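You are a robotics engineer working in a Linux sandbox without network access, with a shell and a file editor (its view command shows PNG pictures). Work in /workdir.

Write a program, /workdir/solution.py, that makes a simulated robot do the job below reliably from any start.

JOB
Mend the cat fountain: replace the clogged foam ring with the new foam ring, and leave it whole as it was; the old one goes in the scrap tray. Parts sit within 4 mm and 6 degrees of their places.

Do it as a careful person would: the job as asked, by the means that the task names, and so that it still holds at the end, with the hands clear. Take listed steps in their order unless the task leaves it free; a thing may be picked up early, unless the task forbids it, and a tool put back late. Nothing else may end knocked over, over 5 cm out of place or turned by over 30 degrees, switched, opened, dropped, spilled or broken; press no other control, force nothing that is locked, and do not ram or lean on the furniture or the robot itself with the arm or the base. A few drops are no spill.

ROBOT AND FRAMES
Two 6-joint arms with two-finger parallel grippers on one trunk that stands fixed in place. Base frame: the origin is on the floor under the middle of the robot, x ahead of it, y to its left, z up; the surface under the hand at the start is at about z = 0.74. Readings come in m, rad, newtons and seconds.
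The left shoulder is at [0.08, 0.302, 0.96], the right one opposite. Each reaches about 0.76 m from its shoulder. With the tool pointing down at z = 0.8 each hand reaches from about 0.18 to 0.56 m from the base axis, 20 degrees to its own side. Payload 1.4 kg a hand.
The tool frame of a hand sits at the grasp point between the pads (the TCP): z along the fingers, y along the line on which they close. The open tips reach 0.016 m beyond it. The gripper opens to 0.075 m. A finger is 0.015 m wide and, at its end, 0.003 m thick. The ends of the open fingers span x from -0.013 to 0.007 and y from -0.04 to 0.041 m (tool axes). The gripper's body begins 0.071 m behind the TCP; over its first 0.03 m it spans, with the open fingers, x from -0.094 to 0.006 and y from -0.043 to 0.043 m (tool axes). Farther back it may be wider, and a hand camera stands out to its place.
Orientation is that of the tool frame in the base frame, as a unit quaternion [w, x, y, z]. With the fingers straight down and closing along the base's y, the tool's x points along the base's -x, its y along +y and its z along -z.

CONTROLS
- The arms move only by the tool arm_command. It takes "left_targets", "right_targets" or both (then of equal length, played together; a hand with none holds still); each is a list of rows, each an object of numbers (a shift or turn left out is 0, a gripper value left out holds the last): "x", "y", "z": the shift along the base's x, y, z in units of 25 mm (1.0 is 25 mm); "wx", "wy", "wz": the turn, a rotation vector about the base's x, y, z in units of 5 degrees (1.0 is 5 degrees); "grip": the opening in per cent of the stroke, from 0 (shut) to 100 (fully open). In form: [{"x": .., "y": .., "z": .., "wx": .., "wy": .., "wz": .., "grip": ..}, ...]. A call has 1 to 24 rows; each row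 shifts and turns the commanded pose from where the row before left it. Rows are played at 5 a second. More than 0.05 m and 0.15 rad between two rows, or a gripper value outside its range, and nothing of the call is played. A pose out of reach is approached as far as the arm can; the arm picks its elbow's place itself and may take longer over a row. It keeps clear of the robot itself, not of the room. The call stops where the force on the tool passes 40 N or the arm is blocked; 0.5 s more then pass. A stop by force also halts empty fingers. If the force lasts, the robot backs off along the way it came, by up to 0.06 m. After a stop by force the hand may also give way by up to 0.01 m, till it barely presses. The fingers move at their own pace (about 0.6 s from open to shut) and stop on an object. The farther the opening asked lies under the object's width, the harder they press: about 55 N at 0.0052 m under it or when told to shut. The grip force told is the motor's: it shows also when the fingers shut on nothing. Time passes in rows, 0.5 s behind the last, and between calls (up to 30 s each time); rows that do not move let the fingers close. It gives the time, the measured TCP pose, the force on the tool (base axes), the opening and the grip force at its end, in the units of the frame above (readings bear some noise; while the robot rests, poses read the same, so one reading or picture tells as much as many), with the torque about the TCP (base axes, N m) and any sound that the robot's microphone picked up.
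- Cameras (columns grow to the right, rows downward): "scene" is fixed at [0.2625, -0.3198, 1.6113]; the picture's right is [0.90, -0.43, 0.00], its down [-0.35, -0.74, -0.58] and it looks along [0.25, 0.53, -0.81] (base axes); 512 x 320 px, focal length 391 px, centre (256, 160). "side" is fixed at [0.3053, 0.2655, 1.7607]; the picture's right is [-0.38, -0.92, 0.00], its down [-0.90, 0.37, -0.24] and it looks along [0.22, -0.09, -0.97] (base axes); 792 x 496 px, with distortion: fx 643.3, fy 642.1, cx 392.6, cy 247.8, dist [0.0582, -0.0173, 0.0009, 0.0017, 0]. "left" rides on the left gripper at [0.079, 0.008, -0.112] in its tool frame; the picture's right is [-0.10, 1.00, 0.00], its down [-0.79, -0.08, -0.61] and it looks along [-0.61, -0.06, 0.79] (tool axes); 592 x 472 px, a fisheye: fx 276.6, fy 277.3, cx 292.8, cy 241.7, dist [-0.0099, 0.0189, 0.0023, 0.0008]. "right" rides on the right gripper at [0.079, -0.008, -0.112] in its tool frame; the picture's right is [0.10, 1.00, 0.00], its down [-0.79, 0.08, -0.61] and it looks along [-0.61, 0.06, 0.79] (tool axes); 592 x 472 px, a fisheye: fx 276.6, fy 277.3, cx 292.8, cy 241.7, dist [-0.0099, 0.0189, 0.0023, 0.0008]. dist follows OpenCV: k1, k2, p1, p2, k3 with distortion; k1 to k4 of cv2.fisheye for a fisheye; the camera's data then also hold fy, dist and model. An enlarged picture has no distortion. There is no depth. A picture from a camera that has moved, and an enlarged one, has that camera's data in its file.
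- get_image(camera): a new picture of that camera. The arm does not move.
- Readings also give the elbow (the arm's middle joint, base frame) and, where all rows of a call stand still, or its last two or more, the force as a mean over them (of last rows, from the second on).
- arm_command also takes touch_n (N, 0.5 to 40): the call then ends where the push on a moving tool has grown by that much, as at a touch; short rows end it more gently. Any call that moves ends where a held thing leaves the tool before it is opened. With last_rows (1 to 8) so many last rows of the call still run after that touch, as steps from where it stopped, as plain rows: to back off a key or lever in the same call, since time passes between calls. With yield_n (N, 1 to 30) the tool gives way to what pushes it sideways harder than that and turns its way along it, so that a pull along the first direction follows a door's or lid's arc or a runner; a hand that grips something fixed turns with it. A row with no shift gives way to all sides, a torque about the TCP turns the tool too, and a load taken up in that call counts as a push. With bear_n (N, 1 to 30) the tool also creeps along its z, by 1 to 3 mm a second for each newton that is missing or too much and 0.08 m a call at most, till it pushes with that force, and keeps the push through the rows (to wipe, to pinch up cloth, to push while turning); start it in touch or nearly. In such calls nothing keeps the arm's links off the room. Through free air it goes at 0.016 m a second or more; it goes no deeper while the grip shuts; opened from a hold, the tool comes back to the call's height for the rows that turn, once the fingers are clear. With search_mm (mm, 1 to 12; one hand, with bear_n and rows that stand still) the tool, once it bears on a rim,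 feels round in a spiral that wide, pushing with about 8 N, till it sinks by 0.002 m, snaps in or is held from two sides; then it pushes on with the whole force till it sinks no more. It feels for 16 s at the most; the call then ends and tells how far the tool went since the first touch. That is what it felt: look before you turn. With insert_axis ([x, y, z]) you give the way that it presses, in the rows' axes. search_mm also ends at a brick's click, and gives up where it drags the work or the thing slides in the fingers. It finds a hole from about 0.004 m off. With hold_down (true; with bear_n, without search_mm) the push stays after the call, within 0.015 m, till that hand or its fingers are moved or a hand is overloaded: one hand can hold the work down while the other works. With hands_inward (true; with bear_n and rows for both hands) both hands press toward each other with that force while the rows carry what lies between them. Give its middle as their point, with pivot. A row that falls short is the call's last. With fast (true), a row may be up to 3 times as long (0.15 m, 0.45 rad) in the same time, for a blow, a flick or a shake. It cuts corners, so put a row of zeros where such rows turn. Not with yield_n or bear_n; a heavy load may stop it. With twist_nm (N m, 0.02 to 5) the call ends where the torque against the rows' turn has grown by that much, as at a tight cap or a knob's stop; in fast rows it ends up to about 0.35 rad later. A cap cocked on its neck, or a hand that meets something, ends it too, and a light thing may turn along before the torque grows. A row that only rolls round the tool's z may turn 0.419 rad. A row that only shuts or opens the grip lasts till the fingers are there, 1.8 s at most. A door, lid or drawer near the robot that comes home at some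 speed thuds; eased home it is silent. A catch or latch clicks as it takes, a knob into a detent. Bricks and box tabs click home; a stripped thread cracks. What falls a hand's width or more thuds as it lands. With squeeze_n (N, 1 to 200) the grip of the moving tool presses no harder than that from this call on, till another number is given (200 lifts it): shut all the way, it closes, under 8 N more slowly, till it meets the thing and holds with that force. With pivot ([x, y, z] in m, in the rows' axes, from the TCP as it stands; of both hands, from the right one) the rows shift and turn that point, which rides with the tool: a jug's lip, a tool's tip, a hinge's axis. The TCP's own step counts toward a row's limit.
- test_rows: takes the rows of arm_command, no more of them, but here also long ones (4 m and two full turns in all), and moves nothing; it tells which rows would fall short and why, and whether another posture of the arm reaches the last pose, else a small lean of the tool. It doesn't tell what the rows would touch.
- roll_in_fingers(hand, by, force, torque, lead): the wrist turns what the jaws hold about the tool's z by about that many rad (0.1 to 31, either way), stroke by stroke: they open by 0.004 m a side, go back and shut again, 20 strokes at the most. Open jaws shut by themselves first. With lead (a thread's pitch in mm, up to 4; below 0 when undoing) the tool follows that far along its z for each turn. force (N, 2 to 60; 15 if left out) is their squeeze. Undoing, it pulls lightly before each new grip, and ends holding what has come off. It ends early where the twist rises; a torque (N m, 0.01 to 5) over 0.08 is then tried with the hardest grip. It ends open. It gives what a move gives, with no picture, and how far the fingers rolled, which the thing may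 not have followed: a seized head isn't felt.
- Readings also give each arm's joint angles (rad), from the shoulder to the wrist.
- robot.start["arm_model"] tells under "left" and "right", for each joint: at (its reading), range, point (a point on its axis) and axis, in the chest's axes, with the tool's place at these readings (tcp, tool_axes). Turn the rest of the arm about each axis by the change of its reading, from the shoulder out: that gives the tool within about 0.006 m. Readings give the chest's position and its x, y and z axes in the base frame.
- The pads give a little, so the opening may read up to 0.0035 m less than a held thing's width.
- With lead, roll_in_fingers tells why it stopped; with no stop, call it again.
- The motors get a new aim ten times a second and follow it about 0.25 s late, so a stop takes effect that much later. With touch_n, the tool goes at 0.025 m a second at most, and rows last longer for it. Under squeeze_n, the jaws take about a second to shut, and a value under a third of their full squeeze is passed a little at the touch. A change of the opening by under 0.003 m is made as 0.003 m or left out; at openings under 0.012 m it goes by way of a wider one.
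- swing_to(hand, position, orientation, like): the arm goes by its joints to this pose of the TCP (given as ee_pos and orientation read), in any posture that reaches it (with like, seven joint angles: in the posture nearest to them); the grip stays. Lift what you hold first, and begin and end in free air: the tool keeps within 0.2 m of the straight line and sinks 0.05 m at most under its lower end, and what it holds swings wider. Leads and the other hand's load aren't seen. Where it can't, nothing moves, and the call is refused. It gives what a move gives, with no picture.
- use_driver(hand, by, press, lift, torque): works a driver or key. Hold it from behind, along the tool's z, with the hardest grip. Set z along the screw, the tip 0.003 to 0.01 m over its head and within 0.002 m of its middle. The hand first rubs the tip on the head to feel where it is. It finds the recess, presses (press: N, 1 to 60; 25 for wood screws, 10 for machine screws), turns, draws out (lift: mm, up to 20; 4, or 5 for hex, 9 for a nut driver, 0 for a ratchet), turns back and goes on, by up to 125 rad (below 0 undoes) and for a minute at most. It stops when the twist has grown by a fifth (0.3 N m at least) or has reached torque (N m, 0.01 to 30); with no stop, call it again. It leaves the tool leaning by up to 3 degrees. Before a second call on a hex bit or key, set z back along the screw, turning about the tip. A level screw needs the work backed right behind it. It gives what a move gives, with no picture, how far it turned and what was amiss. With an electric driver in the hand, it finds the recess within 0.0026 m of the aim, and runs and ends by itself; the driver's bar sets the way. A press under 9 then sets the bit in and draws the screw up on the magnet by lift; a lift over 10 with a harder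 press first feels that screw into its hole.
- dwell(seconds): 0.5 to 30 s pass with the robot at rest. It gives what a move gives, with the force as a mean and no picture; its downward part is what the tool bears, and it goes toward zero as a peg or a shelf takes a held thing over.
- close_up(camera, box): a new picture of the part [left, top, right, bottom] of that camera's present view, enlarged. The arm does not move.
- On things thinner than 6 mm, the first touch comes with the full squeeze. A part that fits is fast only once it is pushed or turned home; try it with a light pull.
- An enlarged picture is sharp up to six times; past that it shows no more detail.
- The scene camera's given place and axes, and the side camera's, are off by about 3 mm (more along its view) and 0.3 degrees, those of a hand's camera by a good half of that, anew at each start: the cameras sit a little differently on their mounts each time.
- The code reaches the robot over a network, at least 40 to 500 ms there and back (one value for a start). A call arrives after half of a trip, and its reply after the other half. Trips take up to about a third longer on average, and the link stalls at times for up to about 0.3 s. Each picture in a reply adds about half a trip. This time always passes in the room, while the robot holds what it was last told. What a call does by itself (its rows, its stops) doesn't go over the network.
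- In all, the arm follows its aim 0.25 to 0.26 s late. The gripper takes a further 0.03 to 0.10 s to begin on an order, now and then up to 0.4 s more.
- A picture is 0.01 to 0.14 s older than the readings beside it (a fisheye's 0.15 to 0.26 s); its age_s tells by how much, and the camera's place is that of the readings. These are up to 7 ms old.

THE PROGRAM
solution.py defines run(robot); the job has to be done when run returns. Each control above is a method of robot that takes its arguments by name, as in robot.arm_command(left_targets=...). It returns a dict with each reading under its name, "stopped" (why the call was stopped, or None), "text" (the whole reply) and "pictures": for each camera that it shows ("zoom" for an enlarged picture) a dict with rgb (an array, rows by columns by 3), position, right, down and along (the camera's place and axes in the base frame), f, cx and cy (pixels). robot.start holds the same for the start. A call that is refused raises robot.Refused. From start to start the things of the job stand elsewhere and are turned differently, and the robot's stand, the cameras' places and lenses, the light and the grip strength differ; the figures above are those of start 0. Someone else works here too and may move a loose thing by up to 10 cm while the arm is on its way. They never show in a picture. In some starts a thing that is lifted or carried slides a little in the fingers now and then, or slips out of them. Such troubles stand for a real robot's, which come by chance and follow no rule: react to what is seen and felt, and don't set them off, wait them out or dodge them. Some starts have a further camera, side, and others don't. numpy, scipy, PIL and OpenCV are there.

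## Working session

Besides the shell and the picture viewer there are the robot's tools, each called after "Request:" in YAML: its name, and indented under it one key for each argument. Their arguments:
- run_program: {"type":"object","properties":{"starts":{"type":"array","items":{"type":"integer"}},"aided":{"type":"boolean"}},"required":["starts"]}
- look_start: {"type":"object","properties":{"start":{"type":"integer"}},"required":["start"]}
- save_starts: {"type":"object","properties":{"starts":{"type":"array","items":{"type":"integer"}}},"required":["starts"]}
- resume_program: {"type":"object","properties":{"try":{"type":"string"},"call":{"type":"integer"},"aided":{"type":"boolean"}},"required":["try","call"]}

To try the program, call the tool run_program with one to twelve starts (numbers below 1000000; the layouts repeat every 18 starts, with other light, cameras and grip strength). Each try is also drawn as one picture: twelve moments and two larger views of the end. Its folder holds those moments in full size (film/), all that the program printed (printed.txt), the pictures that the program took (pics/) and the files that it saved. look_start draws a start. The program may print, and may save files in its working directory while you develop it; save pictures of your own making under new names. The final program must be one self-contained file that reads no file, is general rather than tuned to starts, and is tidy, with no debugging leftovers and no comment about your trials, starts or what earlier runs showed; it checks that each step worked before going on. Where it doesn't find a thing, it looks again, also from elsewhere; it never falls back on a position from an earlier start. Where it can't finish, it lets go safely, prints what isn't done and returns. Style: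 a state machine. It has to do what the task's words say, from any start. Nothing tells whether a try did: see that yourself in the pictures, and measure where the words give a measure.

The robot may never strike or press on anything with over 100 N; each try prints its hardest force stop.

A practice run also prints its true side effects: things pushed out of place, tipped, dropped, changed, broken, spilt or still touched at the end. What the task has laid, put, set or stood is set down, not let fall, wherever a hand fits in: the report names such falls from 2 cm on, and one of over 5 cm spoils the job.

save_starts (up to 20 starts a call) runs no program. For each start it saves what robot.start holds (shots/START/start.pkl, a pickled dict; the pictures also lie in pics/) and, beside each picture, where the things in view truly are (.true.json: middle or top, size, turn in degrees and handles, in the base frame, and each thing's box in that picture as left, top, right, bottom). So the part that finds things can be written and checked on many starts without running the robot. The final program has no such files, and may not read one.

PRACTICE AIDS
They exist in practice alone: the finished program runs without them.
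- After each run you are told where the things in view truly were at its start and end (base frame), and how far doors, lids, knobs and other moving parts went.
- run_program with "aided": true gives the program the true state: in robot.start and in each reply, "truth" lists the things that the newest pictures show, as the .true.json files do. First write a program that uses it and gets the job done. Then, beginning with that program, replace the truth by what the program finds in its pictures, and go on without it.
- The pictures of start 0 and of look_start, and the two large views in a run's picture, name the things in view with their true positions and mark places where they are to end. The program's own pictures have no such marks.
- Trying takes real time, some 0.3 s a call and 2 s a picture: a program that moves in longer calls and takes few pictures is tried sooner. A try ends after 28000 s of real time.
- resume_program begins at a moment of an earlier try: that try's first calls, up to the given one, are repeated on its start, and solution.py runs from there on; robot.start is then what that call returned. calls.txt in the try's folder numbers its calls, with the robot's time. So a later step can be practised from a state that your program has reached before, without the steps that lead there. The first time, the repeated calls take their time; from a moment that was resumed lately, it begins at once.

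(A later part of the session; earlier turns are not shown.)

```bash
cd /workdir && ls -la . src dev && cat src/a_geom.py src/b_parts.py
```

```text
.:
total 68
drwxr-xr-x  8 agent agent  4096 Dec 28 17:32 .
drwxr-xr-x 22 root  root   4096 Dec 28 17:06 ..
drwxr-xr-x  2 agent agent  4096 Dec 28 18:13 dev
drwxr-xr-x  2 agent agent  4096 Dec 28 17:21 pics
drwxr-xr-x 23 agent agent  4096 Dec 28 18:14 runs
drwxr-xr-x 20 agent agent  4096 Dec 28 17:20 shots
-rw-r--r--  1 agent agent 30550 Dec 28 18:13 solution.py
drwxr-xr-x  2 agent agent  4096 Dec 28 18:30 src
drwxr-xr-x  3 agent agent  4096 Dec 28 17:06 start0

dev:
total 208
drwxr-xr-x 2 agent agent  4096 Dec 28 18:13 .
drwxr-xr-x 8 agent agent  4096 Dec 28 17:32 ..
-rw-r--r-- 1 agent agent  2477 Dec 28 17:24 base0.py
-rw-r--r-- 1 agent agent  4205 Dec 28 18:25 cal2.py
-rw-r--r-- 1 agent agent  2369 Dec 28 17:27 calib.py
-rw-r--r-- 1 agent agent   895 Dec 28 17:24 e1.py
-rw-r--r-- 1 agent agent  2687 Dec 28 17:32 e2.py
-rw-r--r-- 1 agent agent  2939 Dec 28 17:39 e3.py
-rw-r--r-- 1 agent agent  1349 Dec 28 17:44 e4.py
-rw-r--r-- 1 agent agent  3138 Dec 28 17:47 e5.py
-rw-r--r-- 1 agent agent  2774 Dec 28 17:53 e6.py
-rw-r--r-- 1 agent agent  2496 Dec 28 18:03 e7.py
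-rw-r--r-- 1 agent agent   928 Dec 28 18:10 e8.py
-rw-r--r-- 1 agent agent  1377 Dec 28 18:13 e9.py
-rw-r--r-- 1 agent agent 85476 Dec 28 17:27 err.pkl
-rw-r--r-- 1 agent agent  6623 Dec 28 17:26 fit0.py
-rw-r--r-- 1 agent agent  1309 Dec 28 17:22 geo.py
-rw-r--r-- 1 agent agent   308 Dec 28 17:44 show.py
-rw-r--r-- 1 agent agent   716 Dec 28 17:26 t1.py
-rw-r--r-- 1 agent agent   755 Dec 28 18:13 t10.py
-rw-r--r-- 1 agent agent   403 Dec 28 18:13 t11.py
-rw-r--r-- 1 agent agent  1041 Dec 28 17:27 t2.py
-rw-r--r-- 1 agent agent  1169 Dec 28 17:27 t3.py
-rw-r--r-- 1 agent agent  2185 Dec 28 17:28 t4.py
-rw-r--r-- 1 agent agent  1008 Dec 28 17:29 t5.py
-rw-r--r-- 1 agent agent  2497 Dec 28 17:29 t6.py
-rw-r--r-- 1 agent agent   971 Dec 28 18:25 t7.py
-rw-r--r-- 1 agent agent  1009 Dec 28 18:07 t8.py
-rw-r--r-- 1 agent agent   499 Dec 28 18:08 t9.py
-rw-r--r-- 1 agent agent  2307 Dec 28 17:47 xlib.py

src:
total 60
drwxr-xr-x 2 agent agent  4096 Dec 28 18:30 .
drwxr-xr-x 8 agent agent  4096 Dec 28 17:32 ..
-rw-r--r-- 1 agent agent  2916 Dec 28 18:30 a_geom.py
-rw-r--r-- 1 agent agent  4493 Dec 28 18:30 b_parts.py
-rw-r--r-- 1 agent agent 13246 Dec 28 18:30 c_view.py
-rw-r--r-- 1 agent agent 12497 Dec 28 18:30 d_arm.py
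-rw-r--r-- 1 agent agent  6119 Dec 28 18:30 e_bench.py
"""Replace the cat fountain's clogged foam ring.

The daisy, the top and the filter are lifted off the riser tube and parked on the bench, the old
ring goes into the scrap tray, and the new ring, the filter, the top and the daisy go back on.
All parts are round, so each is located by fitting its circular edges in a hand camera's picture.
The same fits calibrate the arm, whose readings are off by some degrees at each joint.
"""
from collections import Counter
from copy import copy
from dataclasses import dataclass
from enum import Enum
from functools import cached_property

import cv2
import numpy as np
from scipy.spatial.transform import Rotation

UP = np.array([0.0, 0.0, 1.0])


# ---------------------------------------------------------------- geometry

def unit(v):
    v = np.asarray(v, float)
    return v / np.maximum(np.linalg.norm(v, axis=-1, keepdims=True), 1e-12)


def norm(v):
    return float(np.linalg.norm(v))


def turn(rotvec):
    return cv2.Rodrigues(np.array(rotvec, float))[0]


def rotvec(matrix):
    return Rotation.from_matrix(matrix).as_rotvec()


def angle_between(a, b):
    return float(np.arctan2(norm(np.cross(a, b)), np.dot(a, b)))


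def align(a, b):
    """The smallest rotation that takes direction a to direction b."""
    return turn(unit(np.cross(a, b)) * angle_between(a, b))


def wrap(angle, period=2 * np.pi):
    return (angle + period / 2) % period - period / 2


def frame(rotation=np.eye(3), position=(0, 0, 0)):
    pose = np.eye(4)
    pose[:3, :3], pose[:3, 3] = rotation, position
    return pose


def inverse(pose):
    return frame(pose[:3, :3].T, -pose[:3, :3].T @ pose[:3, 3])


def carry(pose, points):
    return np.asarray(points) @ pose[:3, :3].T + pose[:3, 3]


def shifted(pose, shift):
    return frame(position=shift) @ pose


def difference(first, last):
    """The shift and the rotation vector that lead from one pose to another."""
    return last[:3, 3] - first[:3, 3], rotvec(last[:3, :3] @ first[:3, :3].T)


def about(point, rotation):
    """A rotation about a point."""
    return frame(rotation, point - rotation @ point)


def attitude(heading, lean):
    """Tool axes with the fingers down, leant forward by lean, and the camera facing heading."""
    return turn(heading * UP) @ turn([0, -lean, 0]) @ np.diag([-1.0, 1.0, -1.0])


def heading_of(pose):
    return float(np.arctan2(-pose[0, 1], pose[1, 1]))


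def bearing(v):
    return float(np.arctan2(v[1], v[0]))


def ahead(heading):
    return np.array([np.cos(heading), np.sin(heading), 0.0])


def upright(position, yaw=0.0):
    return frame(turn(yaw * UP), position)


def yaw_of(pose):
    return bearing(align(pose[:3, 2], UP) @ pose[:3, 0])


def tilt_of(pose):
    return angle_between(pose[:3, 2], UP)


def circle(radius, height, count):
    a = np.arange(count) * 2 * np.pi / count
    return np.c_[radius * np.cos(a), radius * np.sin(a), np.full(count, height)]


# ---------------------------------------------------------------- the things of the job

@dataclass(frozen=True)
class Shape:
    """A round thing; all heights count from its foot."""
    circles: tuple  # sharp edges: (radius, height)
    walls: tuple  # cylinders that show an outline: (radius, foot, top)
    solids: tuple  # what blocks the view: (inner radius, outer radius, foot, top)
    petals: tuple = ()  # eight discs round the axis: (distance from the axis, radius, foot, top)

    @property
    def radius(self):
        return max(s[1] for s in self.solids)

    @property
    def height(self):
        return max(s[3] for s in self.solids)

    @property
    def middle(self):
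        return self.height / 2 * UP


def stack(*layers):
    """One shape out of (shape, height of its foot) pairs."""
    return Shape(tuple((r, z + h) for s, h in layers for r, z in s.circles),
                 tuple((r, a + h, b + h) for s, h in layers for r, a, b in s.walls),
                 tuple((i, o, a + h, b + h) for s, h in layers for i, o, a, b in s.solids))


@dataclass(frozen=True)
class Part:
    name: str
    shape: Shape
    colour: str
    seat: float  # the height of its foot in the whole fountain
    entry: float  # the height of its foot where it meets the tube or the pump
    play: float  # how far off centre it may be there
    hold: float  # how far over its foot it is gripped
    depth: float  # how far beyond the TCP the pads meet it
    width: float
    squeeze: float
    symmetry: float  # the turn after which it looks the same


PETALS = 8
TUBE_TOP = 0.0985
BOWL = Shape(circles=((0.078, 0.0032), (0.085, 0.0603), (0.0807, 0.0618), (0.0734, 0.0094), (0.02, 0.0065),
                      (0.02, 0.0333), (0.0048, TUBE_TOP)),
             walls=((0.02, 0.0065, 0.0333), (0.006, 0.036, 0.097)),
             solids=((0, 0.077, 0.003, 0.006), (0.075, 0.078, 0.003, 0.03), (0.077, 0.081, 0.03, 0.055),
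                     (0.0807, 0.085, 0.055, 0.0603), (0, 0.02, 0.006, 0.0333), (0, 0.006, 0, TUBE_TOP)))
RING_SHAPE = Shape(circles=((0.029, 0), (0.029, 0.028), (0.0217, 0.028)), walls=((0.029, 0, 0.028),),
                   solids=((0.0217, 0.029, 0, 0.028),))
FILTER_SHAPE = Shape(circles=((0.058, 0), (0.058, 0.008), (0.0538, 0.0092), (0.017, 0.0092), (0.014, 0.0092),
                              (0.014, 0.022), (0.0064, 0.022)),
                     walls=((0.014, 0.009, 0.022),), solids=((0, 0.058, 0, 0.008), (0, 0.014, 0, 0.022)))
TOP_SHAPE = Shape(circles=((0.086, 0.0006), (0.086, 0.0091), (0.0818, 0.0091), (0.0818, 0.003), (0.016, 0.0033),
                           (0.016, 0.0183), (0.0066, 0.0198)),
                  walls=((0.016, 0.0033, 0.0183),),
                  solids=((0, 0.086, 0.0006, 0.003), (0.0818, 0.086, 0.0006, 0.0091), (0, 0.016, 0, 0.0183),
                          (0, 0.0146, 0, 0.0198)))
DAISY_SHAPE = Shape(circles=((0.011, 0), (0.0108, 0.029)), walls=((0.011, 0, 0.02),),
                    solids=((0, 0.011, 0, 0.02), (0, 0.026, 0.0215, 0.028)), petals=(0.018, 0.009, 0.0203, 0.0285))

OLD_RING = Part('clogged ring', RING_SHAPE, 'dark', 0.006, 0.036, 0.004, 0.023, 0.01, 0.0575, 8, np.pi / 18)
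NEW_RING = Part('new ring', RING_SHAPE, 'yellow', 0.006, 0.036, 0.004, 0.023, 0.01, 0.0575, 8, np.pi / 18)
FILTER = Part('filter', FILTER_SHAPE, 'grey', 0.036, TUBE_TOP, 0.0016, 0.0202, 0.01, 0.027, 40, np.pi / 3)
TOP = Part('top', TOP_SHAPE, 'grey', 0.062, TUBE_TOP, 0.0016, 0.0147, 0.01, 0.0325, 50, np.pi / 18)
DAISY = Part('daisy', DAISY_SHAPE, 'grey', 0.082, TUBE_TOP, 0.0016, 0.0245, 0.005, 0.055, 15, 2 * np.pi / PETALS)
AS_FOUND = (OLD_RING, FILTER, TOP, DAISY)
MENDED = (NEW_RING, FILTER, TOP, DAISY)

TRAY_SIZE = np.array([0.11, 0.13])
TRAY_HEIGHT, TRAY_FLOOR = 0.025, 0.004

FULL_OPENING = 0.075
FINGERTIP = np.array([0, 0, 0.016])
HAND_BALLS = np.array(  # x, y, z in the tool frame, and radius: fingers, body, wrist and camera
    [[x, side * y, z, r] for side in (1, -1) for x, y, z, r in (
        (-1, 40, 8, 8), (-8, 44, -15, 15), (-16, 48, -42, 22), (-22, 38, -85, 34), (-66, 20, -92, 30))]
    + [[-44, 0, -150, 42], [-44, 0, -220, 50], [38, 0, -115, 20], [79, 0, -112, 27]]) / 1000
FINGER_OUTLINE = (
    np.array([[6, 41.5, 9], [6, 43.1, 0], [6, 44.8, -10], [6, 46.4, -15], [6, 48.6, -20], [6, 52.7, -30],
              [6, 56.8, -40]]) / 1000,
    np.array([[-8, 37.5, 12], [-13.9, 37.5, 4], [-17.3, 37.5, 0], [-24.1, 37.5, -10], [-29.1, 37.5, -20],
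              [-35.6, 37.5, -30]]) / 1000)
```

```bash
cd /workdir && cat src/c_view.py
```

```text
# ---------------------------------------------------------------- pictures and edge fitting

class View:
    """A picture, its lens and the camera's pose in the base frame."""

    def __init__(self, picture):
        self.lens = {k: v for k, v in picture.items() if k != 'rgb'}
        self.rgb = np.ascontiguousarray(picture['rgb'])
        u, _, vt = np.linalg.svd(np.array([picture[k] for k in ('right', 'down', 'along')], float).T)
        self.pose = frame(u @ vt, picture['position'])
        self.height, self.width = self.rgb.shape[:2]
        self.lab = cv2.GaussianBlur(cv2.cvtColor(self.rgb.astype(np.float32) / 255, cv2.COLOR_RGB2Lab), (0, 0), 1.0)
        self.gx = cv2.Sobel(self.lab, cv2.CV_32F, 1, 0, scale=1 / 8)
        self.gy = cv2.Sobel(self.lab, cv2.CV_32F, 0, 1, scale=1 / 8)
        self.screens = []

    @property
    def eye(self):
        return self.pose[:3, 3]

    def project(self, points):
        return project(self.lens, self.pose, points)

    def inside(self, pixels, margin=4):
        return np.all((pixels > margin) & (pixels < np.array([self.width, self.height]) - 1 - margin), axis=-1)

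    def sees(self, points):
        """Which points lie in the picture, with no known thing in front of them."""
        seen = self.inside(self.project(points))
        for screen in self.screens:
            seen &= ~screen(points, self.eye)
        return seen

    def edge_strength(self, pixels, normals, offsets):
        """The colour step along each normal, at each offset from each pixel."""
        tangents = np.c_[normals[:, 1], -normals[:, 0]]
        across = along = 0
        for k in (-2, 0, 2):
            at = pixels[:, None] + offsets[None, :, None] * normals[:, None] + k * tangents[:, None]
            gx, gy = sample(self.gx, at), sample(self.gy, at)
            across = across + gx * normals[:, 0, None, None] + gy * normals[:, 1, None, None]
            along = along + gx * tangents[:, 0, None, None] + gy * tangents[:, 1, None, None]
        return np.maximum(np.linalg.norm(across, axis=2) - np.linalg.norm(along, axis=2), 0) / 3

    def nearest_edges(self, pixels, normals, width):
        """For each pixel the offset to the likeliest edge within width, and its clarity (0 to 1)."""
        offsets = np.arange(-width - 1, width + 1.01, 0.5)
        s = self.edge_strength(pixels, normals, offsets)
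        middle = s[:, 1:-1]
        clarity = ((middle > s[:, :-2]) & (middle >= s[:, 2:])) * middle / (middle + 1.0)
        j = (clarity * np.exp(-0.5 * (offsets[1:-1] / (0.7 * width)) ** 2)).argmax(1)
        i = np.arange(len(j))
        bend = np.minimum(s[i, j] - 2 * s[i, j + 1] + s[i, j + 2], -1e-6)
        return offsets[j + 1] + np.clip(0.25 * (s[i, j] - s[i, j + 2]) / bend, -0.25, 0.25), clarity[i, j]

    @cached_property
    def oriented_edges(self):
        """Half-size maps of edge clarity, one for each of twelve directions."""
        maps = []
        for a in np.arange(12) * np.pi / 12:
            c, s = np.float32(np.cos(a)), np.float32(np.sin(a))
            g = np.linalg.norm(self.gx * c + self.gy * s, axis=2)
            g = np.maximum(g - 1.5 * np.linalg.norm(self.gy * c - self.gx * s, axis=2), 0)
            maps.append(cv2.dilate(g / (g + 1), np.ones((3, 3)))[::2, ::2])
        return maps


def project(lens, pose, points):
    """Pixel indices (column, row) of base-frame points."""
    p = (np.atleast_2d(points) - pose[:3, 3]) @ pose[:3, :3]
    if lens.get('model') == 'fisheye':
        r = np.hypot(p[:, 0], p[:, 1])
        theta = np.arctan2(r, p[:, 2])
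        gain = theta * np.polyval(np.r_[np.asarray(lens['dist'])[::-1], 1], theta ** 2) / np.maximum(r, 1e-12)
        x, y = p[:, 0] * gain, p[:, 1] * gain
    else:
        depth = np.maximum(p[:, 2], 1e-4)
        x, y = p[:, 0] / depth, p[:, 1] / depth
        if 'dist' in lens:
            k1, k2, p1, p2, k3 = lens['dist']
            r2 = np.minimum(x * x + y * y, 1.5)
            gain = 1 + r2 * (k1 + r2 * (k2 + r2 * k3))
            x, y = x * gain + 2 * p1 * x * y + p2 * (r2 + 2 * x * x), y * gain + p1 * (r2 + 2 * y * y) + 2 * p2 * x * y
    return np.c_[lens['cx'] - 0.5 + lens['f'] * x, lens['cy'] - 0.5 + lens.get('fy', lens['f']) * y]


def sample(image, pixels):
    pixels = np.clip(pixels, -9, 9999).astype(np.float32)
    return cv2.remap(image, pixels[..., 0], pixels[..., 1], cv2.INTER_LINEAR, borderMode=cv2.BORDER_CONSTANT)


def behind_solids(solids, points, eye, skin=3e-4):
    """Which points are hidden from the eye by hollow cylinders that stand on the z axis."""
    ray = eye - points
    rise = np.where(abs(ray[:, 2]) < 1e-9, 1e-9, ray[:, 2])
    nearest = -(points[:, :2] * ray[:, :2]).sum(1) / ((ray[:, :2] ** 2).sum(1) + 1e-12)
    hidden = np.zeros(len(points), bool)
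    for inner, outer, foot, top in solids:
        a, b = (foot + skin - points[:, 2]) / rise, (top - skin - points[:, 2]) / rise
        first, last = np.maximum(np.minimum(a, b), 0), np.minimum(np.maximum(a, b), 1)
        r0, r1, least = (np.linalg.norm(points[:, :2] + t[:, None] * ray[:, :2], axis=1)
                         for t in (first, last, np.clip(nearest, first, last)))
        hidden |= (last > first) & (least < outer - skin) & (np.maximum(r0, r1) > inner + skin)
    return hidden


def shape_screen(shape, pose, skin=-0.001):
    """A test for what a shape hides."""
    back = inverse(pose)
    return lambda points, eye: behind_solids(shape.solids, carry(back, points), carry(back, eye), skin)


def gripper_screen(tool, opening):
    """A test for what the fingers and the gripper's body hide."""
    half, back = opening / 2, inverse(tool)
    hulls = [np.array([[1, 0, 0, 0.008], [0, 0, 1, 0.018], [-1, 0, 0.72, 0.019], [0, -side, 0, 0.001 - half],
                       [0, side, 0.33, half + 0.0105], [0, 0, -1, 0.08]]) for side in (1, -1)]
    hulls.append(np.array([[1, 0, 0, 0.01], [-1, 0, 0, 0.1], [0, 1, 0, 0.06], [0, -1, 0, 0.06],
                           [0, 0, 1, -0.052], [0, 0, -1, 0.25]]))

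    def hides(points, eye):
        points = carry(back, points)
        ray = carry(back, eye) - points
        hidden = np.zeros(len(points), bool)
        for hull in hulls:
            slope = ray @ hull[:, :3].T
            t = (hull[:, 3] - points @ hull[:, :3].T) / np.where(abs(slope) < 1e-12, 1e-12, slope)
            hidden |= np.where(slope < 0, t, 0).max(1).clip(0) < np.where(slope >= 0, t, 1).min(1).clip(None, 1)
        return hidden
    return hides


def outline(view, shape, pose, spacing=5):
    """The shape's visible edge points: their places, their pixels and their normals in the picture."""
    eye = carry(inverse(pose), view.eye)
    step = spacing * norm(eye) / view.lens['f']
    points, tangents = [], []
    for radius, height in shape.circles:
        points.append(circle(radius, height, int(np.clip(2 * np.pi * radius / step, 20, 400))))
        tangents.append(np.cross(UP, points[-1]) / radius)
    for radius, foot, top in shape.walls:
        if norm(eye[:2]) > 1.1 * radius:
            count = max(2, int((top - foot) / step))
            z = foot + (top - foot) * (np.arange(count) + 0.5) / count
            for a in bearing(eye) + np.array([1, -1]) * np.arccos(radius / norm(eye[:2])):
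                points.append(np.c_[0 * z + radius * np.cos(a), 0 * z + radius * np.sin(a), z])
                tangents.append(np.tile(UP, (count, 1)))
    if shape.petals:
        distance, radius, foot, top = shape.petals
        angles = np.linspace(-1, 1, max(3, int(2 * radius / step)))
        for way in circle(1, 0, PETALS):
            outward = np.outer(np.cos(angles), way) + np.outer(np.sin(angles), np.cross(UP, way))
            rim = distance * way + radius * outward
            near = ((eye - rim) * outward).sum(1) > 0
            points += [rim + top * UP, rim[near] + foot * UP]
            tangents += [np.cross(UP, outward), np.cross(UP, outward[near])]
    points, tangents = np.vstack(points), np.vstack(tangents) @ pose[:3, :3].T
    seen = ~behind_solids(shape.solids, points, eye)
    points = carry(pose, points)
    seen &= view.sees(points)
    return (points[seen],) + pixel_normals(view, points[seen], tangents[seen])


def pixel_normals(view, points, tangents):
    pixels = view.project(points)
    along = unit(view.project(points + 1e-4 * tangents) - pixels)
    return pixels, np.c_[-along[:, 1], along[:, 0]]


def robust_step(view, points, pixels, normals, motions, width, prior, pull):
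    """The mix of the motions that best lays the points on edges; also the match's score and weight."""
    offset, clarity = view.nearest_edges(pixels, normals, width)
    slope = np.stack([((view.project(points + 1e-5 * m) - pixels) * normals).sum(1) / 1e-5 for m in motions], 1)
    step = np.zeros(len(motions))
    for scale in (width / 2, width / 3, width / 4, width / 4):
        weight = 0.5 * (clarity / (1 + ((offset - slope @ step) / scale) ** 2)) ** 2
        information = slope.T @ (weight[:, None] * slope)
        step = np.linalg.solve(information + prior, slope.T @ (weight * offset) + prior @ pull)
    return step, float(np.mean(clarity * np.exp(-0.5 * (offset - slope @ step) ** 2))), information


@dataclass
class Fit:
    pose: np.ndarray
    score: float = 0.0
    points: int = 0
    information: np.ndarray = None


def refine(view, shape, pose, expected, slack, widths=(6, 4, 3, 2, 2)):
    """Slide and tilt a pose onto the picture's edges; slack is how far (m, m, m, rad) it may be from expected."""
    prior = np.diag(np.r_[slack, slack[3], 0.3] ** -2.0)
    for width in widths:
        points, pixels, normals = outline(view, shape, pose)
        if len(points) < 15:
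            return Fit(pose)
        centre = pose[:3, 3]
        axes = np.vstack([expected[:3, :2].T, pose[:3, 2] * bool(shape.petals)])
        motions = [*np.eye(3), *(np.cross(axis, points - centre) for axis in axes)]
        pull = np.r_[expected[:3, 3] - centre, axes[:2] @ np.cross(pose[:3, 2], expected[:3, 2]), 0]
        step, score, information = robust_step(view, points, pixels, normals, motions, width, prior, pull)
        pose = shifted(about(centre, turn(step[3:] @ axes)) @ pose, step[:3])
    return Fit(pose, score, len(points), information[:5, :5])


def candidates(view, shape, pose, reach, scales):
    """Poses near the given one, by sliding the shape's outline over the picture by up to reach (m)."""
    ray = carry(pose, shape.middle) - view.eye
    span = int(np.clip(reach * view.lens['f'] / norm(ray) / 2, 2, 90))
    maps = [np.pad(m, span + 1) for m in view.oriented_edges]
    found = []
    for scale in scales:
        trial = shifted(pose, (scale - 1) * ray)
        _, pixels, normals = outline(view, shape, trial)
        if len(pixels) < 15:
            continue
        votes = np.zeros((2 * span + 1, 2 * span + 1), np.float32)
        directions = np.round(np.arctan2(normals[:, 1], normals[:, 0]) / np.pi * 12).astype(int) % 12
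        for (x, y), direction in zip(np.round(pixels / 2).astype(int) + 1, directions):
            votes += maps[direction][y:y + 2 * span + 1, x:x + 2 * span + 1]
        centre = view.eye + scale * ray
        slope = (view.project(centre + 1e-5 * np.cross(np.eye(3), scale * ray)) - view.project(centre)).T / 1e-5
        peaks = sorted(zip(*np.nonzero(votes == cv2.dilate(votes, np.ones((5, 5))))), key=lambda p: -votes[p])
        for y, x in peaks[:2]:
            swing = turn(np.linalg.pinv(slope, 1e-3) @ (2 * np.array([x - span, y - span])))
            found.append((votes[y, x] / len(pixels), about(view.eye, swing) @ trial))
    return [pose for _, pose in sorted(found, key=lambda f: -f[0])[:5]]


def locate(view, shape, expected, reach, slack):
    """The best fit of a shape within reach of where it is expected."""
    spread = min(2.5 * slack[2] / norm(expected[:3, 3] - view.eye), 0.09)
    scales = 1 + np.arange(-int(spread / 0.022), int(spread / 0.022) + 1) * 0.022
    starts = [expected] + candidates(view, shape, expected, reach, scales)
    if shape.petals:
        starts = [start @ frame(turn(k * 2 * np.pi / PETALS / 4 * UP)) for start in starts[:4] for k in (0, -1, 1, 2)]
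    return max((refine(view, shape, start, expected, slack) for start in starts), key=lambda fit: fit.score)


def finger_offset(view, tool):
    """How far, in tool axes, the hand camera sits from its given place, from the open fingers' outline."""
    edges = [np.linspace(a, b, 5, endpoint=False) * [1, side, 1]
             for line in FINGER_OUTLINE for a, b in zip(line[:-1], line[1:]) for side in (1, -1)]
    points = carry(tool, np.vstack(edges))
    tangents = np.vstack([np.tile(unit(e[1] - e[0]), (len(e), 1)) for e in edges]) @ tool[:3, :3].T
    best = (0.0, np.zeros(3))
    for start in np.vstack([np.zeros(3), 0.003 * np.eye(3), -0.003 * np.eye(3)]):
        shift = start
        for width in (8, 5, 3, 2, 2):
            pixels, normals = pixel_normals(view, points + shift, tangents)
            step, score, _ = robust_step(view, points + shift, pixels, normals, np.eye(3), width,
                                         np.eye(3) / 0.003 ** 2, -shift)
            shift = shift + step
        best = max(best, (score, -shift @ tool[:3, :3]), key=lambda b: b[0])
    return best
```

```bash
cd /workdir && cat src/d_arm.py
```

```text
# ---------------------------------------------------------------- the arms

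JOINTS = [0, 1, 3, 4, 5, 6]
STIFFNESS = np.array([80.0, 80, 80, 10, 10, 10])  # N m per rad


class Trouble(Exception):
    """A step did not go as it should."""


class Link:
    """The robot, its latest readings and the sounds it has heard."""

    def __init__(self, robot):
        self.robot = robot
        self.readings = dict(robot.start)
        self.sounds = ''

    def call(self, name, **arguments):
        reply = getattr(self.robot, name)(**arguments)
        self.readings.update(reply)
        self.sounds += ''.join(line for line in reply['text'].splitlines() if line.startswith('heard'))
        return reply


class Arm:
    """One arm. Poses are true ones: the readings, corrected by the calibrated joint errors."""

    def __init__(self, link, side):
        self.link, self.side = link, side
        start = link.robot.start
        model = start['arm_model'][side]
        chest = frame(np.array(start['chest axes'], float).T, start['chest position'])
        self.axes = unit(np.array(model['axis'])[JOINTS]) @ chest[:3, :3].T
        self.points = carry(chest, np.array(model['point'])[JOINTS])
        self.rest = np.array(model['at'])[JOINTS]
        self.limits = np.array(model['range'])[JOINTS].T
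        self.tool_at_rest = chest @ frame(Rotation.from_matrix(np.array(model['tool_axes']).T).as_matrix(), model['tcp'])
        self.shoulder = self.points[0]
        self.errors = np.zeros(9)  # six joint offsets, and the sag of the three joints that bear weight
        self.lens = {k: v for k, v in start['pictures'][side].items() if k != 'rgb'}
        first = View(start['pictures'][side])
        self.mount = inverse(self.read_pose) @ first.pose
        score, offset = finger_offset(first, self.read_pose)
        self.mount_error = offset if score > 0.5 else np.zeros(3)

    def reading(self, name):
        return self.link.readings[f'{self.side}_{name}']

    @property
    def joints(self):
        return np.array(self.reading('joint angles'))[JOINTS]

    @property
    def opening(self):
        return self.reading('opening')

    @property
    def push(self):
        """How hard the tool pushes down, friction included."""
        return self.reading('ft_force')[2]

    @property
    def read_pose(self):
        w, x, y, z = self.reading('orientation')
        return frame(Rotation.from_quat([x, y, z, w]).as_matrix(), self.reading('ee_pos'))

    @property
    def pose(self):
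        return self.correction(self.joints) @ self.read_pose

    def chain(self, joints):
        """The tool's pose and each joint's axis and place."""
        pose, axes, points = np.eye(4), [], []
        for axis, point, angle in zip(self.axes, self.points, joints - self.rest):
            axes.append(pose[:3, :3] @ axis)
            points.append(carry(pose, point))
            pose = pose @ about(point, turn(axis * angle))
        return pose @ self.tool_at_rest, np.array(axes), np.array(points)

    def correction(self, joints, errors=None):
        """The motion from the tool's read pose to its true one."""
        errors = self.errors if errors is None else errors
        tool, axes, points = self.chain(joints)
        hand = carry(tool, [-0.044, 0, -0.13])
        masses = np.array([(points[1] + points[2]) / 2, (points[2] + points[3]) / 2, hand])
        angles = errors[:6].copy()
        for k in range(3):
            load = np.cross(masses[k:] - points[k + 1], -UP).sum(0) @ axes[k + 1]
            angles[k + 1] += errors[6 + k] * load
        return self.chain(joints + angles)[0] @ inverse(tool)

    def solve(self, pose, seed=None):
        """Joint angles for a read pose, and whether they reach it."""
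        joints = self.joints if seed is None else seed
        for _ in range(40):
            tool, axes, points = self.chain(joints)
            miss = np.r_[pose[:3, 3] - tool[:3, 3], 0.3 * rotvec(pose[:3, :3] @ tool[:3, :3].T)]
            if norm(miss) < 1e-4:
                return joints, True
            slope = np.c_[np.cross(axes, tool[:3, 3] - points), 0.3 * axes].T
            step = np.linalg.solve(slope.T @ slope + 1e-5 * np.eye(6), slope.T @ miss)
            joints = np.clip(joints + step / max(1, 2.5 * abs(step).max()), *self.limits)
        return joints, False

    def to_read(self, pose):
        """What the readings show when the tool truly is at this pose."""
        joints = self.joints
        for _ in range(2):
            joints, _ = self.solve(inverse(self.correction(joints)) @ pose, joints)
        return inverse(self.correction(joints)) @ pose

    def heading_to(self, point):
        return bearing(point[:2] - self.shoulder[:2])

    def reaches(self, pose, spare):
        """Whether the arm gets to a pose, and spare (m) beyond it, well within its joints' ranges."""
        heading = self.heading_to(pose[:3, 3])
        joints = np.array([-heading, 0.5, 1.5, 0.7, np.pi / 2, 0])
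        for trial in (pose, shifted(pose, spare * ahead(heading))):
            joints, reached = self.solve(inverse(self.correction(joints)) @ trial, joints)
            if not reached or np.any(joints < self.limits[0] + 0.1) or np.any(joints > self.limits[1] - 0.1):
                return False
        return True

    def play(self, rows, **options):
        """Play rows of (shift, rotation vector)."""
        rows = [dict(zip(('x', 'y', 'z', 'wx', 'wy', 'wz'), map(float, np.r_[shift / 0.025, np.degrees(spin) / 5])))
                for shift, spin in rows]
        for first in range(0, len(rows), 24):
            reply = self.link.call('arm_command', **{f'{self.side}_targets': rows[first:first + 24]}, **options)
            if reply['stopped']:
                raise Trouble(reply['stopped'])

    def move(self, *waypoints, step=0.03):
        """Go through the waypoints in straight lines."""
        poses = [self.read_pose, *map(self.to_read, waypoints)]
        self.play([row for a, b in zip(poses, poses[1:]) for row in rows_between(a, b, step)])

    def settle(self, pose, tolerance, tries=8):
        """Go to a pose and work off what the soft joints leave; height and tilt count for less."""
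        for _ in range(tries):
            shift, spin = difference(self.pose, pose)
            if max(norm(shift[:2]), abs(shift[2]) / 2, norm(spin) * 0.07) < tolerance:
                return True
            self.move(pose)
        return False

    def lower(self, pose, step, limit=5.0):
        """Sink along the plumb line through a pose, down to it or till the push passes limit (N).

        Gives the height that is left.
        """
        for _ in range(40):
            left = self.pose[2, 3] - pose[2, 3]
            if left < 0.0007 or self.push > limit:
                break
            self.move(shifted(pose, max(left - step, min(left - 0.003, 0)) * UP))
        return self.pose[2, 3] - pose[2, 3]

    def lift(self, height, step=0.01, limit=8.0):
        """Rise along the plumb line, unless something holds the tool down with limit (N)."""
        start = self.pose
        for _ in range(40):
            risen = self.pose[2, 3] - start[2, 3]
            if risen > height - 0.002:
                return
            if -self.push > limit:
                break
            self.move(shifted(start, min(risen + step, height) * UP))
        raise Trouble('something holds the hand down')

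    def bent(self, joints, force, moment=np.zeros(3), point=np.zeros(3)):
        """The pose to command so that the joints bear this load at a point of the tool."""
        tool, axes, points = self.chain(joints)
        return self.chain(joints + (np.cross(axes, carry(tool, point) - points) @ force + axes @ moment) / STIFFNESS)[0]

    def relax(self):
        """Stop pushing on whatever the tool touches."""
        load = self.bent(self.joints, np.array(self.reading('ft_force')), np.array(self.reading('moment')))
        self.play(rows_between(self.chain(self.joints)[0], load, 0.03))

    def grip(self, opening, **options):
        row = {'grip': float(np.clip(100 * opening / FULL_OPENING, 0, 100))}
        self.link.call('arm_command', **{f'{self.side}_targets': [row]}, **options)

    def shoot(self, tool='get_image', key=None, **arguments):
        picture = self.link.call(tool, camera=self.side, **arguments)['pictures'][key or self.side]
        return Shot(self, View(picture), self.joints, self.read_pose, self.opening)

    def close_up(self, points, margin):
        """An enlarged picture of these points and margin (m) around them."""
        camera = self.pose @ self.mount
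        pixels = project(self.lens, camera, points)
        pad = margin * self.lens['f'] / norm(points.mean(0) - camera[:3, 3])
        middle, half = (pixels.min(0) + pixels.max(0)) / 2, np.clip(np.ptp(pixels, axis=0).max() / 2 + pad, 55, 170)
        size = 2 * np.array([self.lens['cx'], self.lens['cy']]) - 16
        low = np.clip(middle - half, 0, size - 2 * half)
        return self.shoot('close_up', 'zoom', box=[int(v) for v in (*low, *(low + 2 * half))])


def rows_between(first, last, step):
    shift, spin = difference(first, last)
    count = int(np.ceil(max(norm(shift) / step, norm(spin) / 0.1, 1)))
    return [(shift / count, spin / count)] * count


@dataclass
class Shot:
    """A hand camera's picture, with the readings it was taken at."""
    arm: Arm
    as_read: View
    joints: np.ndarray
    read_pose: np.ndarray
    opening: float

    @property
    def view(self):
        """The picture, placed by the arm's present calibration."""
        correction = self.arm.correction(self.joints)
        tool, view = correction @ self.read_pose, copy(self.as_read)
        view.pose = shifted(correction @ view.pose, tool[:3, :3] @ self.arm.mount_error)
        view.screens = [gripper_screen(tool, self.opening)]
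        return view


class Calibration:
    """A Kalman filter over both arms' joint errors, the bench's height and the places of the things."""

    def __init__(self, arms, names, bench):
        self.arms = arms
        self.slots = {name: slice(19 + 2 * i, 21 + 2 * i) for i, name in enumerate(names)}
        arm_spread = np.r_[np.radians([0.7, 1.0, 1.0, 3.0, 2.0, 4.0]), 0.015, 0.02, 0.05]
        self.state = np.r_[np.zeros(18), bench, np.zeros(2 * len(names))]
        self.covariance = np.diag(np.r_[arm_spread, arm_spread, 0.003, np.ones(2 * len(names))] ** 2)

    @property
    def bench(self):
        return float(self.state[18])

    def place(self, name):
        return np.r_[self.state[self.slots[name]], self.bench]

    def set_place(self, name, place, spread):
        slot = self.slots[name]
        self.state[slot] = place[:2]
        self.covariance[slot, :] = self.covariance[:, slot] = 0
        self.covariance[slot, slot] = spread ** 2 * np.eye(2)

    def update(self, shot, name, fit):
        """Learn from a fit of a thing that stands on the bench; gives how unlikely it is, and its pose."""
        arm, joints = shot.arm, shot.joints
        own = slice(9 * self.arms.index(arm), 9 * self.arms.index(arm) + 9)
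        self.covariance[self.slots[name], self.slots[name]] += 0.0005 ** 2 * np.eye(2)
        as_read = inverse(arm.correction(joints)) @ fit.pose

        def mismatch(state):
            pose = arm.correction(joints, state[own]) @ as_read
            return np.r_[pose[:3, 3] - np.r_[state[self.slots[name]], state[18]], -pose[1, 2], pose[0, 2]]

        noise = 4 * np.linalg.inv(fit.information + np.diag([1e3] * 3 + [30] * 2))
        noise += np.diag([0.001, 0.001, 0.001, 0.005, 0.005]) ** 2
        used = np.r_[own, 18, self.slots[name]]
        state = self.state
        for _ in range(2):
            miss = mismatch(state)
            slope = np.zeros((5, len(state)))
            for i in used:
                slope[:, i] = (mismatch(state + 1e-6 * (np.arange(len(state)) == i)) - miss) / 1e-6
            spread = slope @ self.covariance @ slope.T + noise
            gain = self.covariance @ slope.T @ np.linalg.inv(spread)
            surprise = miss + slope @ (self.state - state)
            state = self.state - gain @ surprise
        distance = float(np.sqrt(surprise @ np.linalg.solve(spread, surprise)))
        if distance < 6:
            self.state, self.covariance = state, self.covariance - gain @ spread @ gain.T
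            for i, each in enumerate(self.arms):
                each.errors = state[9 * i:9 * i + 9]
        return distance, arm.correction(joints) @ as_read
```

```bash
cd /workdir && cat src/e_bench.py
```

```text
# ---------------------------------------------------------------- the bench from above

CELL = 0.005
CORNER = np.array([0.1, -0.6])
CELLS = np.stack(np.meshgrid(np.arange(160), np.arange(300), indexing='ij'), -1) * CELL + CORNER
UNKNOWN_HEIGHT = 0.1  # taken for things that are no part of the job


def cell_points(height):
    return np.c_[CELLS.reshape(-1, 2), np.full(CELLS[..., 0].size, height)]


def cell_value(grid, points):
    cells = np.round((np.asarray(points)[..., :2] - CORNER) / CELL).astype(int).clip(0, np.array(grid.shape) - 1)
    return grid[cells[..., 0], cells[..., 1]]


def disc(centre, radius):
    return np.linalg.norm(CELLS - centre[:2], axis=-1) <= radius


def distance_to(mask):
    return cv2.distanceTransform(np.uint8(~mask), cv2.DIST_L2, 5) * CELL


def tones(view, points):
    """Redness, blueness and lightness at these points, as logarithms."""
    rgb = np.log(cv2.GaussianBlur(view.rgb.astype(np.float32), (0, 0), 1.0) + 4)
    red, green, blue = sample(rgb, view.project(points).reshape(-1, 1, 2) if len(points) < 30000
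                              else view.project(points).reshape(CELLS.shape)).reshape(-1, 3).T
    return np.c_[red - green, blue - green, green]


def wood_tone(view, bench):
    """The tone of the bench: the commonest warm one in front of the robot."""
    points = cell_points(bench)[::7]
    points = points[(abs(points[:, 0] - 0.48) < 0.2) & (abs(points[:, 1] - 0.15) < 0.45)]
    points = points[view.sees(points)]
    if len(points) < 30:
        return None
    found = tones(view, points)
    warmth = found[:, 0] - found[:, 1]
    tone = np.median(found[warmth >= np.median(warmth)], axis=0)
    for _ in range(4):
        miss = np.linalg.norm((found - tone) / [0.08, 0.13, 0.6], axis=1)
        tone = found[miss <= max(1, np.quantile(miss, 0.1))].mean(0)
    return tone


def colour_map(view, colour, bench, height=0.0):
    """Which cells show a colour at that height over the bench, and which are seen at all."""
    points, wood = cell_points(bench + height), wood_tone(view, bench)
    if wood is None:
        return np.zeros(CELLS.shape[:2], bool), np.zeros(CELLS.shape[:2], bool)
    red, blue, light = (tones(view, points) - wood).T
    is_wood = (np.hypot(red / 0.1, blue / 0.17) < 1) & (light > -0.7) & (light < 0.5)
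    shows = {'wood': is_wood,
             'grey': ~is_wood & (red < 0) & (red > -0.45) & (blue > 0.1),
             'dark': (light < -0.35) & (abs(red) < 0.25) & (blue < 0.25),
             'yellow': (blue < -0.35) & (red < 0.25),
             'red': red > 0.45}[colour]
    steep = unit(view.eye - points)[:, 2] > 0.3
    seen = (view.sees(points) & steep).reshape(CELLS.shape[:2])
    return shows.reshape(seen.shape) & seen, seen


def blobs(view, colour, radius, bench, height, count=4):
    """The likeliest places for a patch of that colour and size, set in other colours."""
    shows = np.float32(colour_map(view, colour, bench, height)[0])
    span = int((radius + 0.025) / CELL)
    apart = np.hypot(*np.mgrid[-span:span + 1, -span:span + 1]) * CELL
    inner, outer = apart <= radius, (apart > radius + CELL) & (apart <= radius + 0.025)
    match = cv2.filter2D(shows, -1, inner / inner.sum() - outer / outer.sum())
    peaks = np.argwhere((match == cv2.dilate(match, np.ones((span + 1, span + 1)))) & (match > 0.15))
    return [np.r_[CELLS[i, j], bench] for i, j in sorted(peaks, key=lambda p: -match[p[0], p[1]])[:count]]


def sightings(views, shape, colour, bench, height):
    """Places where a shape may stand, as (place, {view's number: fit}); those that most views agree on first."""
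    groups = []
    for number, view in enumerate(views):
        for place in blobs(view, colour, shape.radius, bench, height):
            fit = locate(view, shape, upright(place), 0.025, np.array([0.02, 0.02, 0.012, 0.07]))
            if fit.score > 0.3:
                group = next((fits for first, fits in groups if norm(first - place) < 0.06), None)
                if group is None:
                    groups.append((place, {number: fit}))
                elif number not in group or group[number].score < fit.score:
                    group[number] = fit
    return sorted(groups, key=lambda group: -sum(fit.score - 0.25 for fit in group[1].values()))


def tray_in(view, bench):
    """The scrap tray in a view, as (how well its size fits, its pose), or None."""
    red = np.uint8(colour_map(view, 'red', bench, 0.003)[0] & colour_map(view, 'red', bench, TRAY_HEIGHT - 0.002)[0])
    red = cv2.morphologyEx(red, cv2.MORPH_CLOSE, np.ones((3, 3)))
    found = []
    for contour in cv2.findContours(red, cv2.RETR_EXTERNAL, cv2.CHAIN_APPROX_NONE)[0]:
        middle, size, angle = cv2.minAreaRect(np.ascontiguousarray(contour[:, 0, ::-1]))
        size = (np.array(size) + 0.5) * CELL
        misfit = abs(np.sort(size) - TRAY_SIZE).max()
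        if misfit < 0.03:
            yaw = np.radians(angle) + (np.pi / 2 if size[0] > size[1] else 0)
            found.append((misfit, upright(np.r_[np.array(middle) * CELL + CORNER, bench], yaw)))
    return min(found, key=lambda f: f[0], default=None)


class BenchMap:
    """Where the bench is bare, and where things stand that are no part of the job."""

    def __init__(self, views, bench, known):
        votes = sum(np.uint8(colour_map(view, 'wood', bench)[0]) for view in views)
        bare = cv2.morphologyEx(np.uint8(votes >= 2), cv2.MORPH_CLOSE, np.ones((3, 3)))
        broad = cv2.morphologyEx(bare, cv2.MORPH_OPEN, np.ones((9, 9)))
        _, labels, stats, _ = cv2.connectedComponentsWithStats(broad)
        if len(stats) < 2:
            raise Trouble('no bare bench is in view')
        largest = np.uint8(labels == 1 + stats[1:, cv2.CC_STAT_AREA].argmax())
        top = cv2.fillConvexPoly(np.zeros_like(bare), cv2.convexHull(cv2.findNonZero(largest)), 1) > 0
        bare = (bare > 0) & top
        for centre, radius, _ in known:
            bare |= top & disc(centre, radius + 0.02)
        self.room = distance_to(~bare)
        self.gap = distance_to(cv2.morphologyEx(np.uint8(top & ~bare), cv2.MORPH_OPEN, np.ones((4, 4))) > 0)
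```

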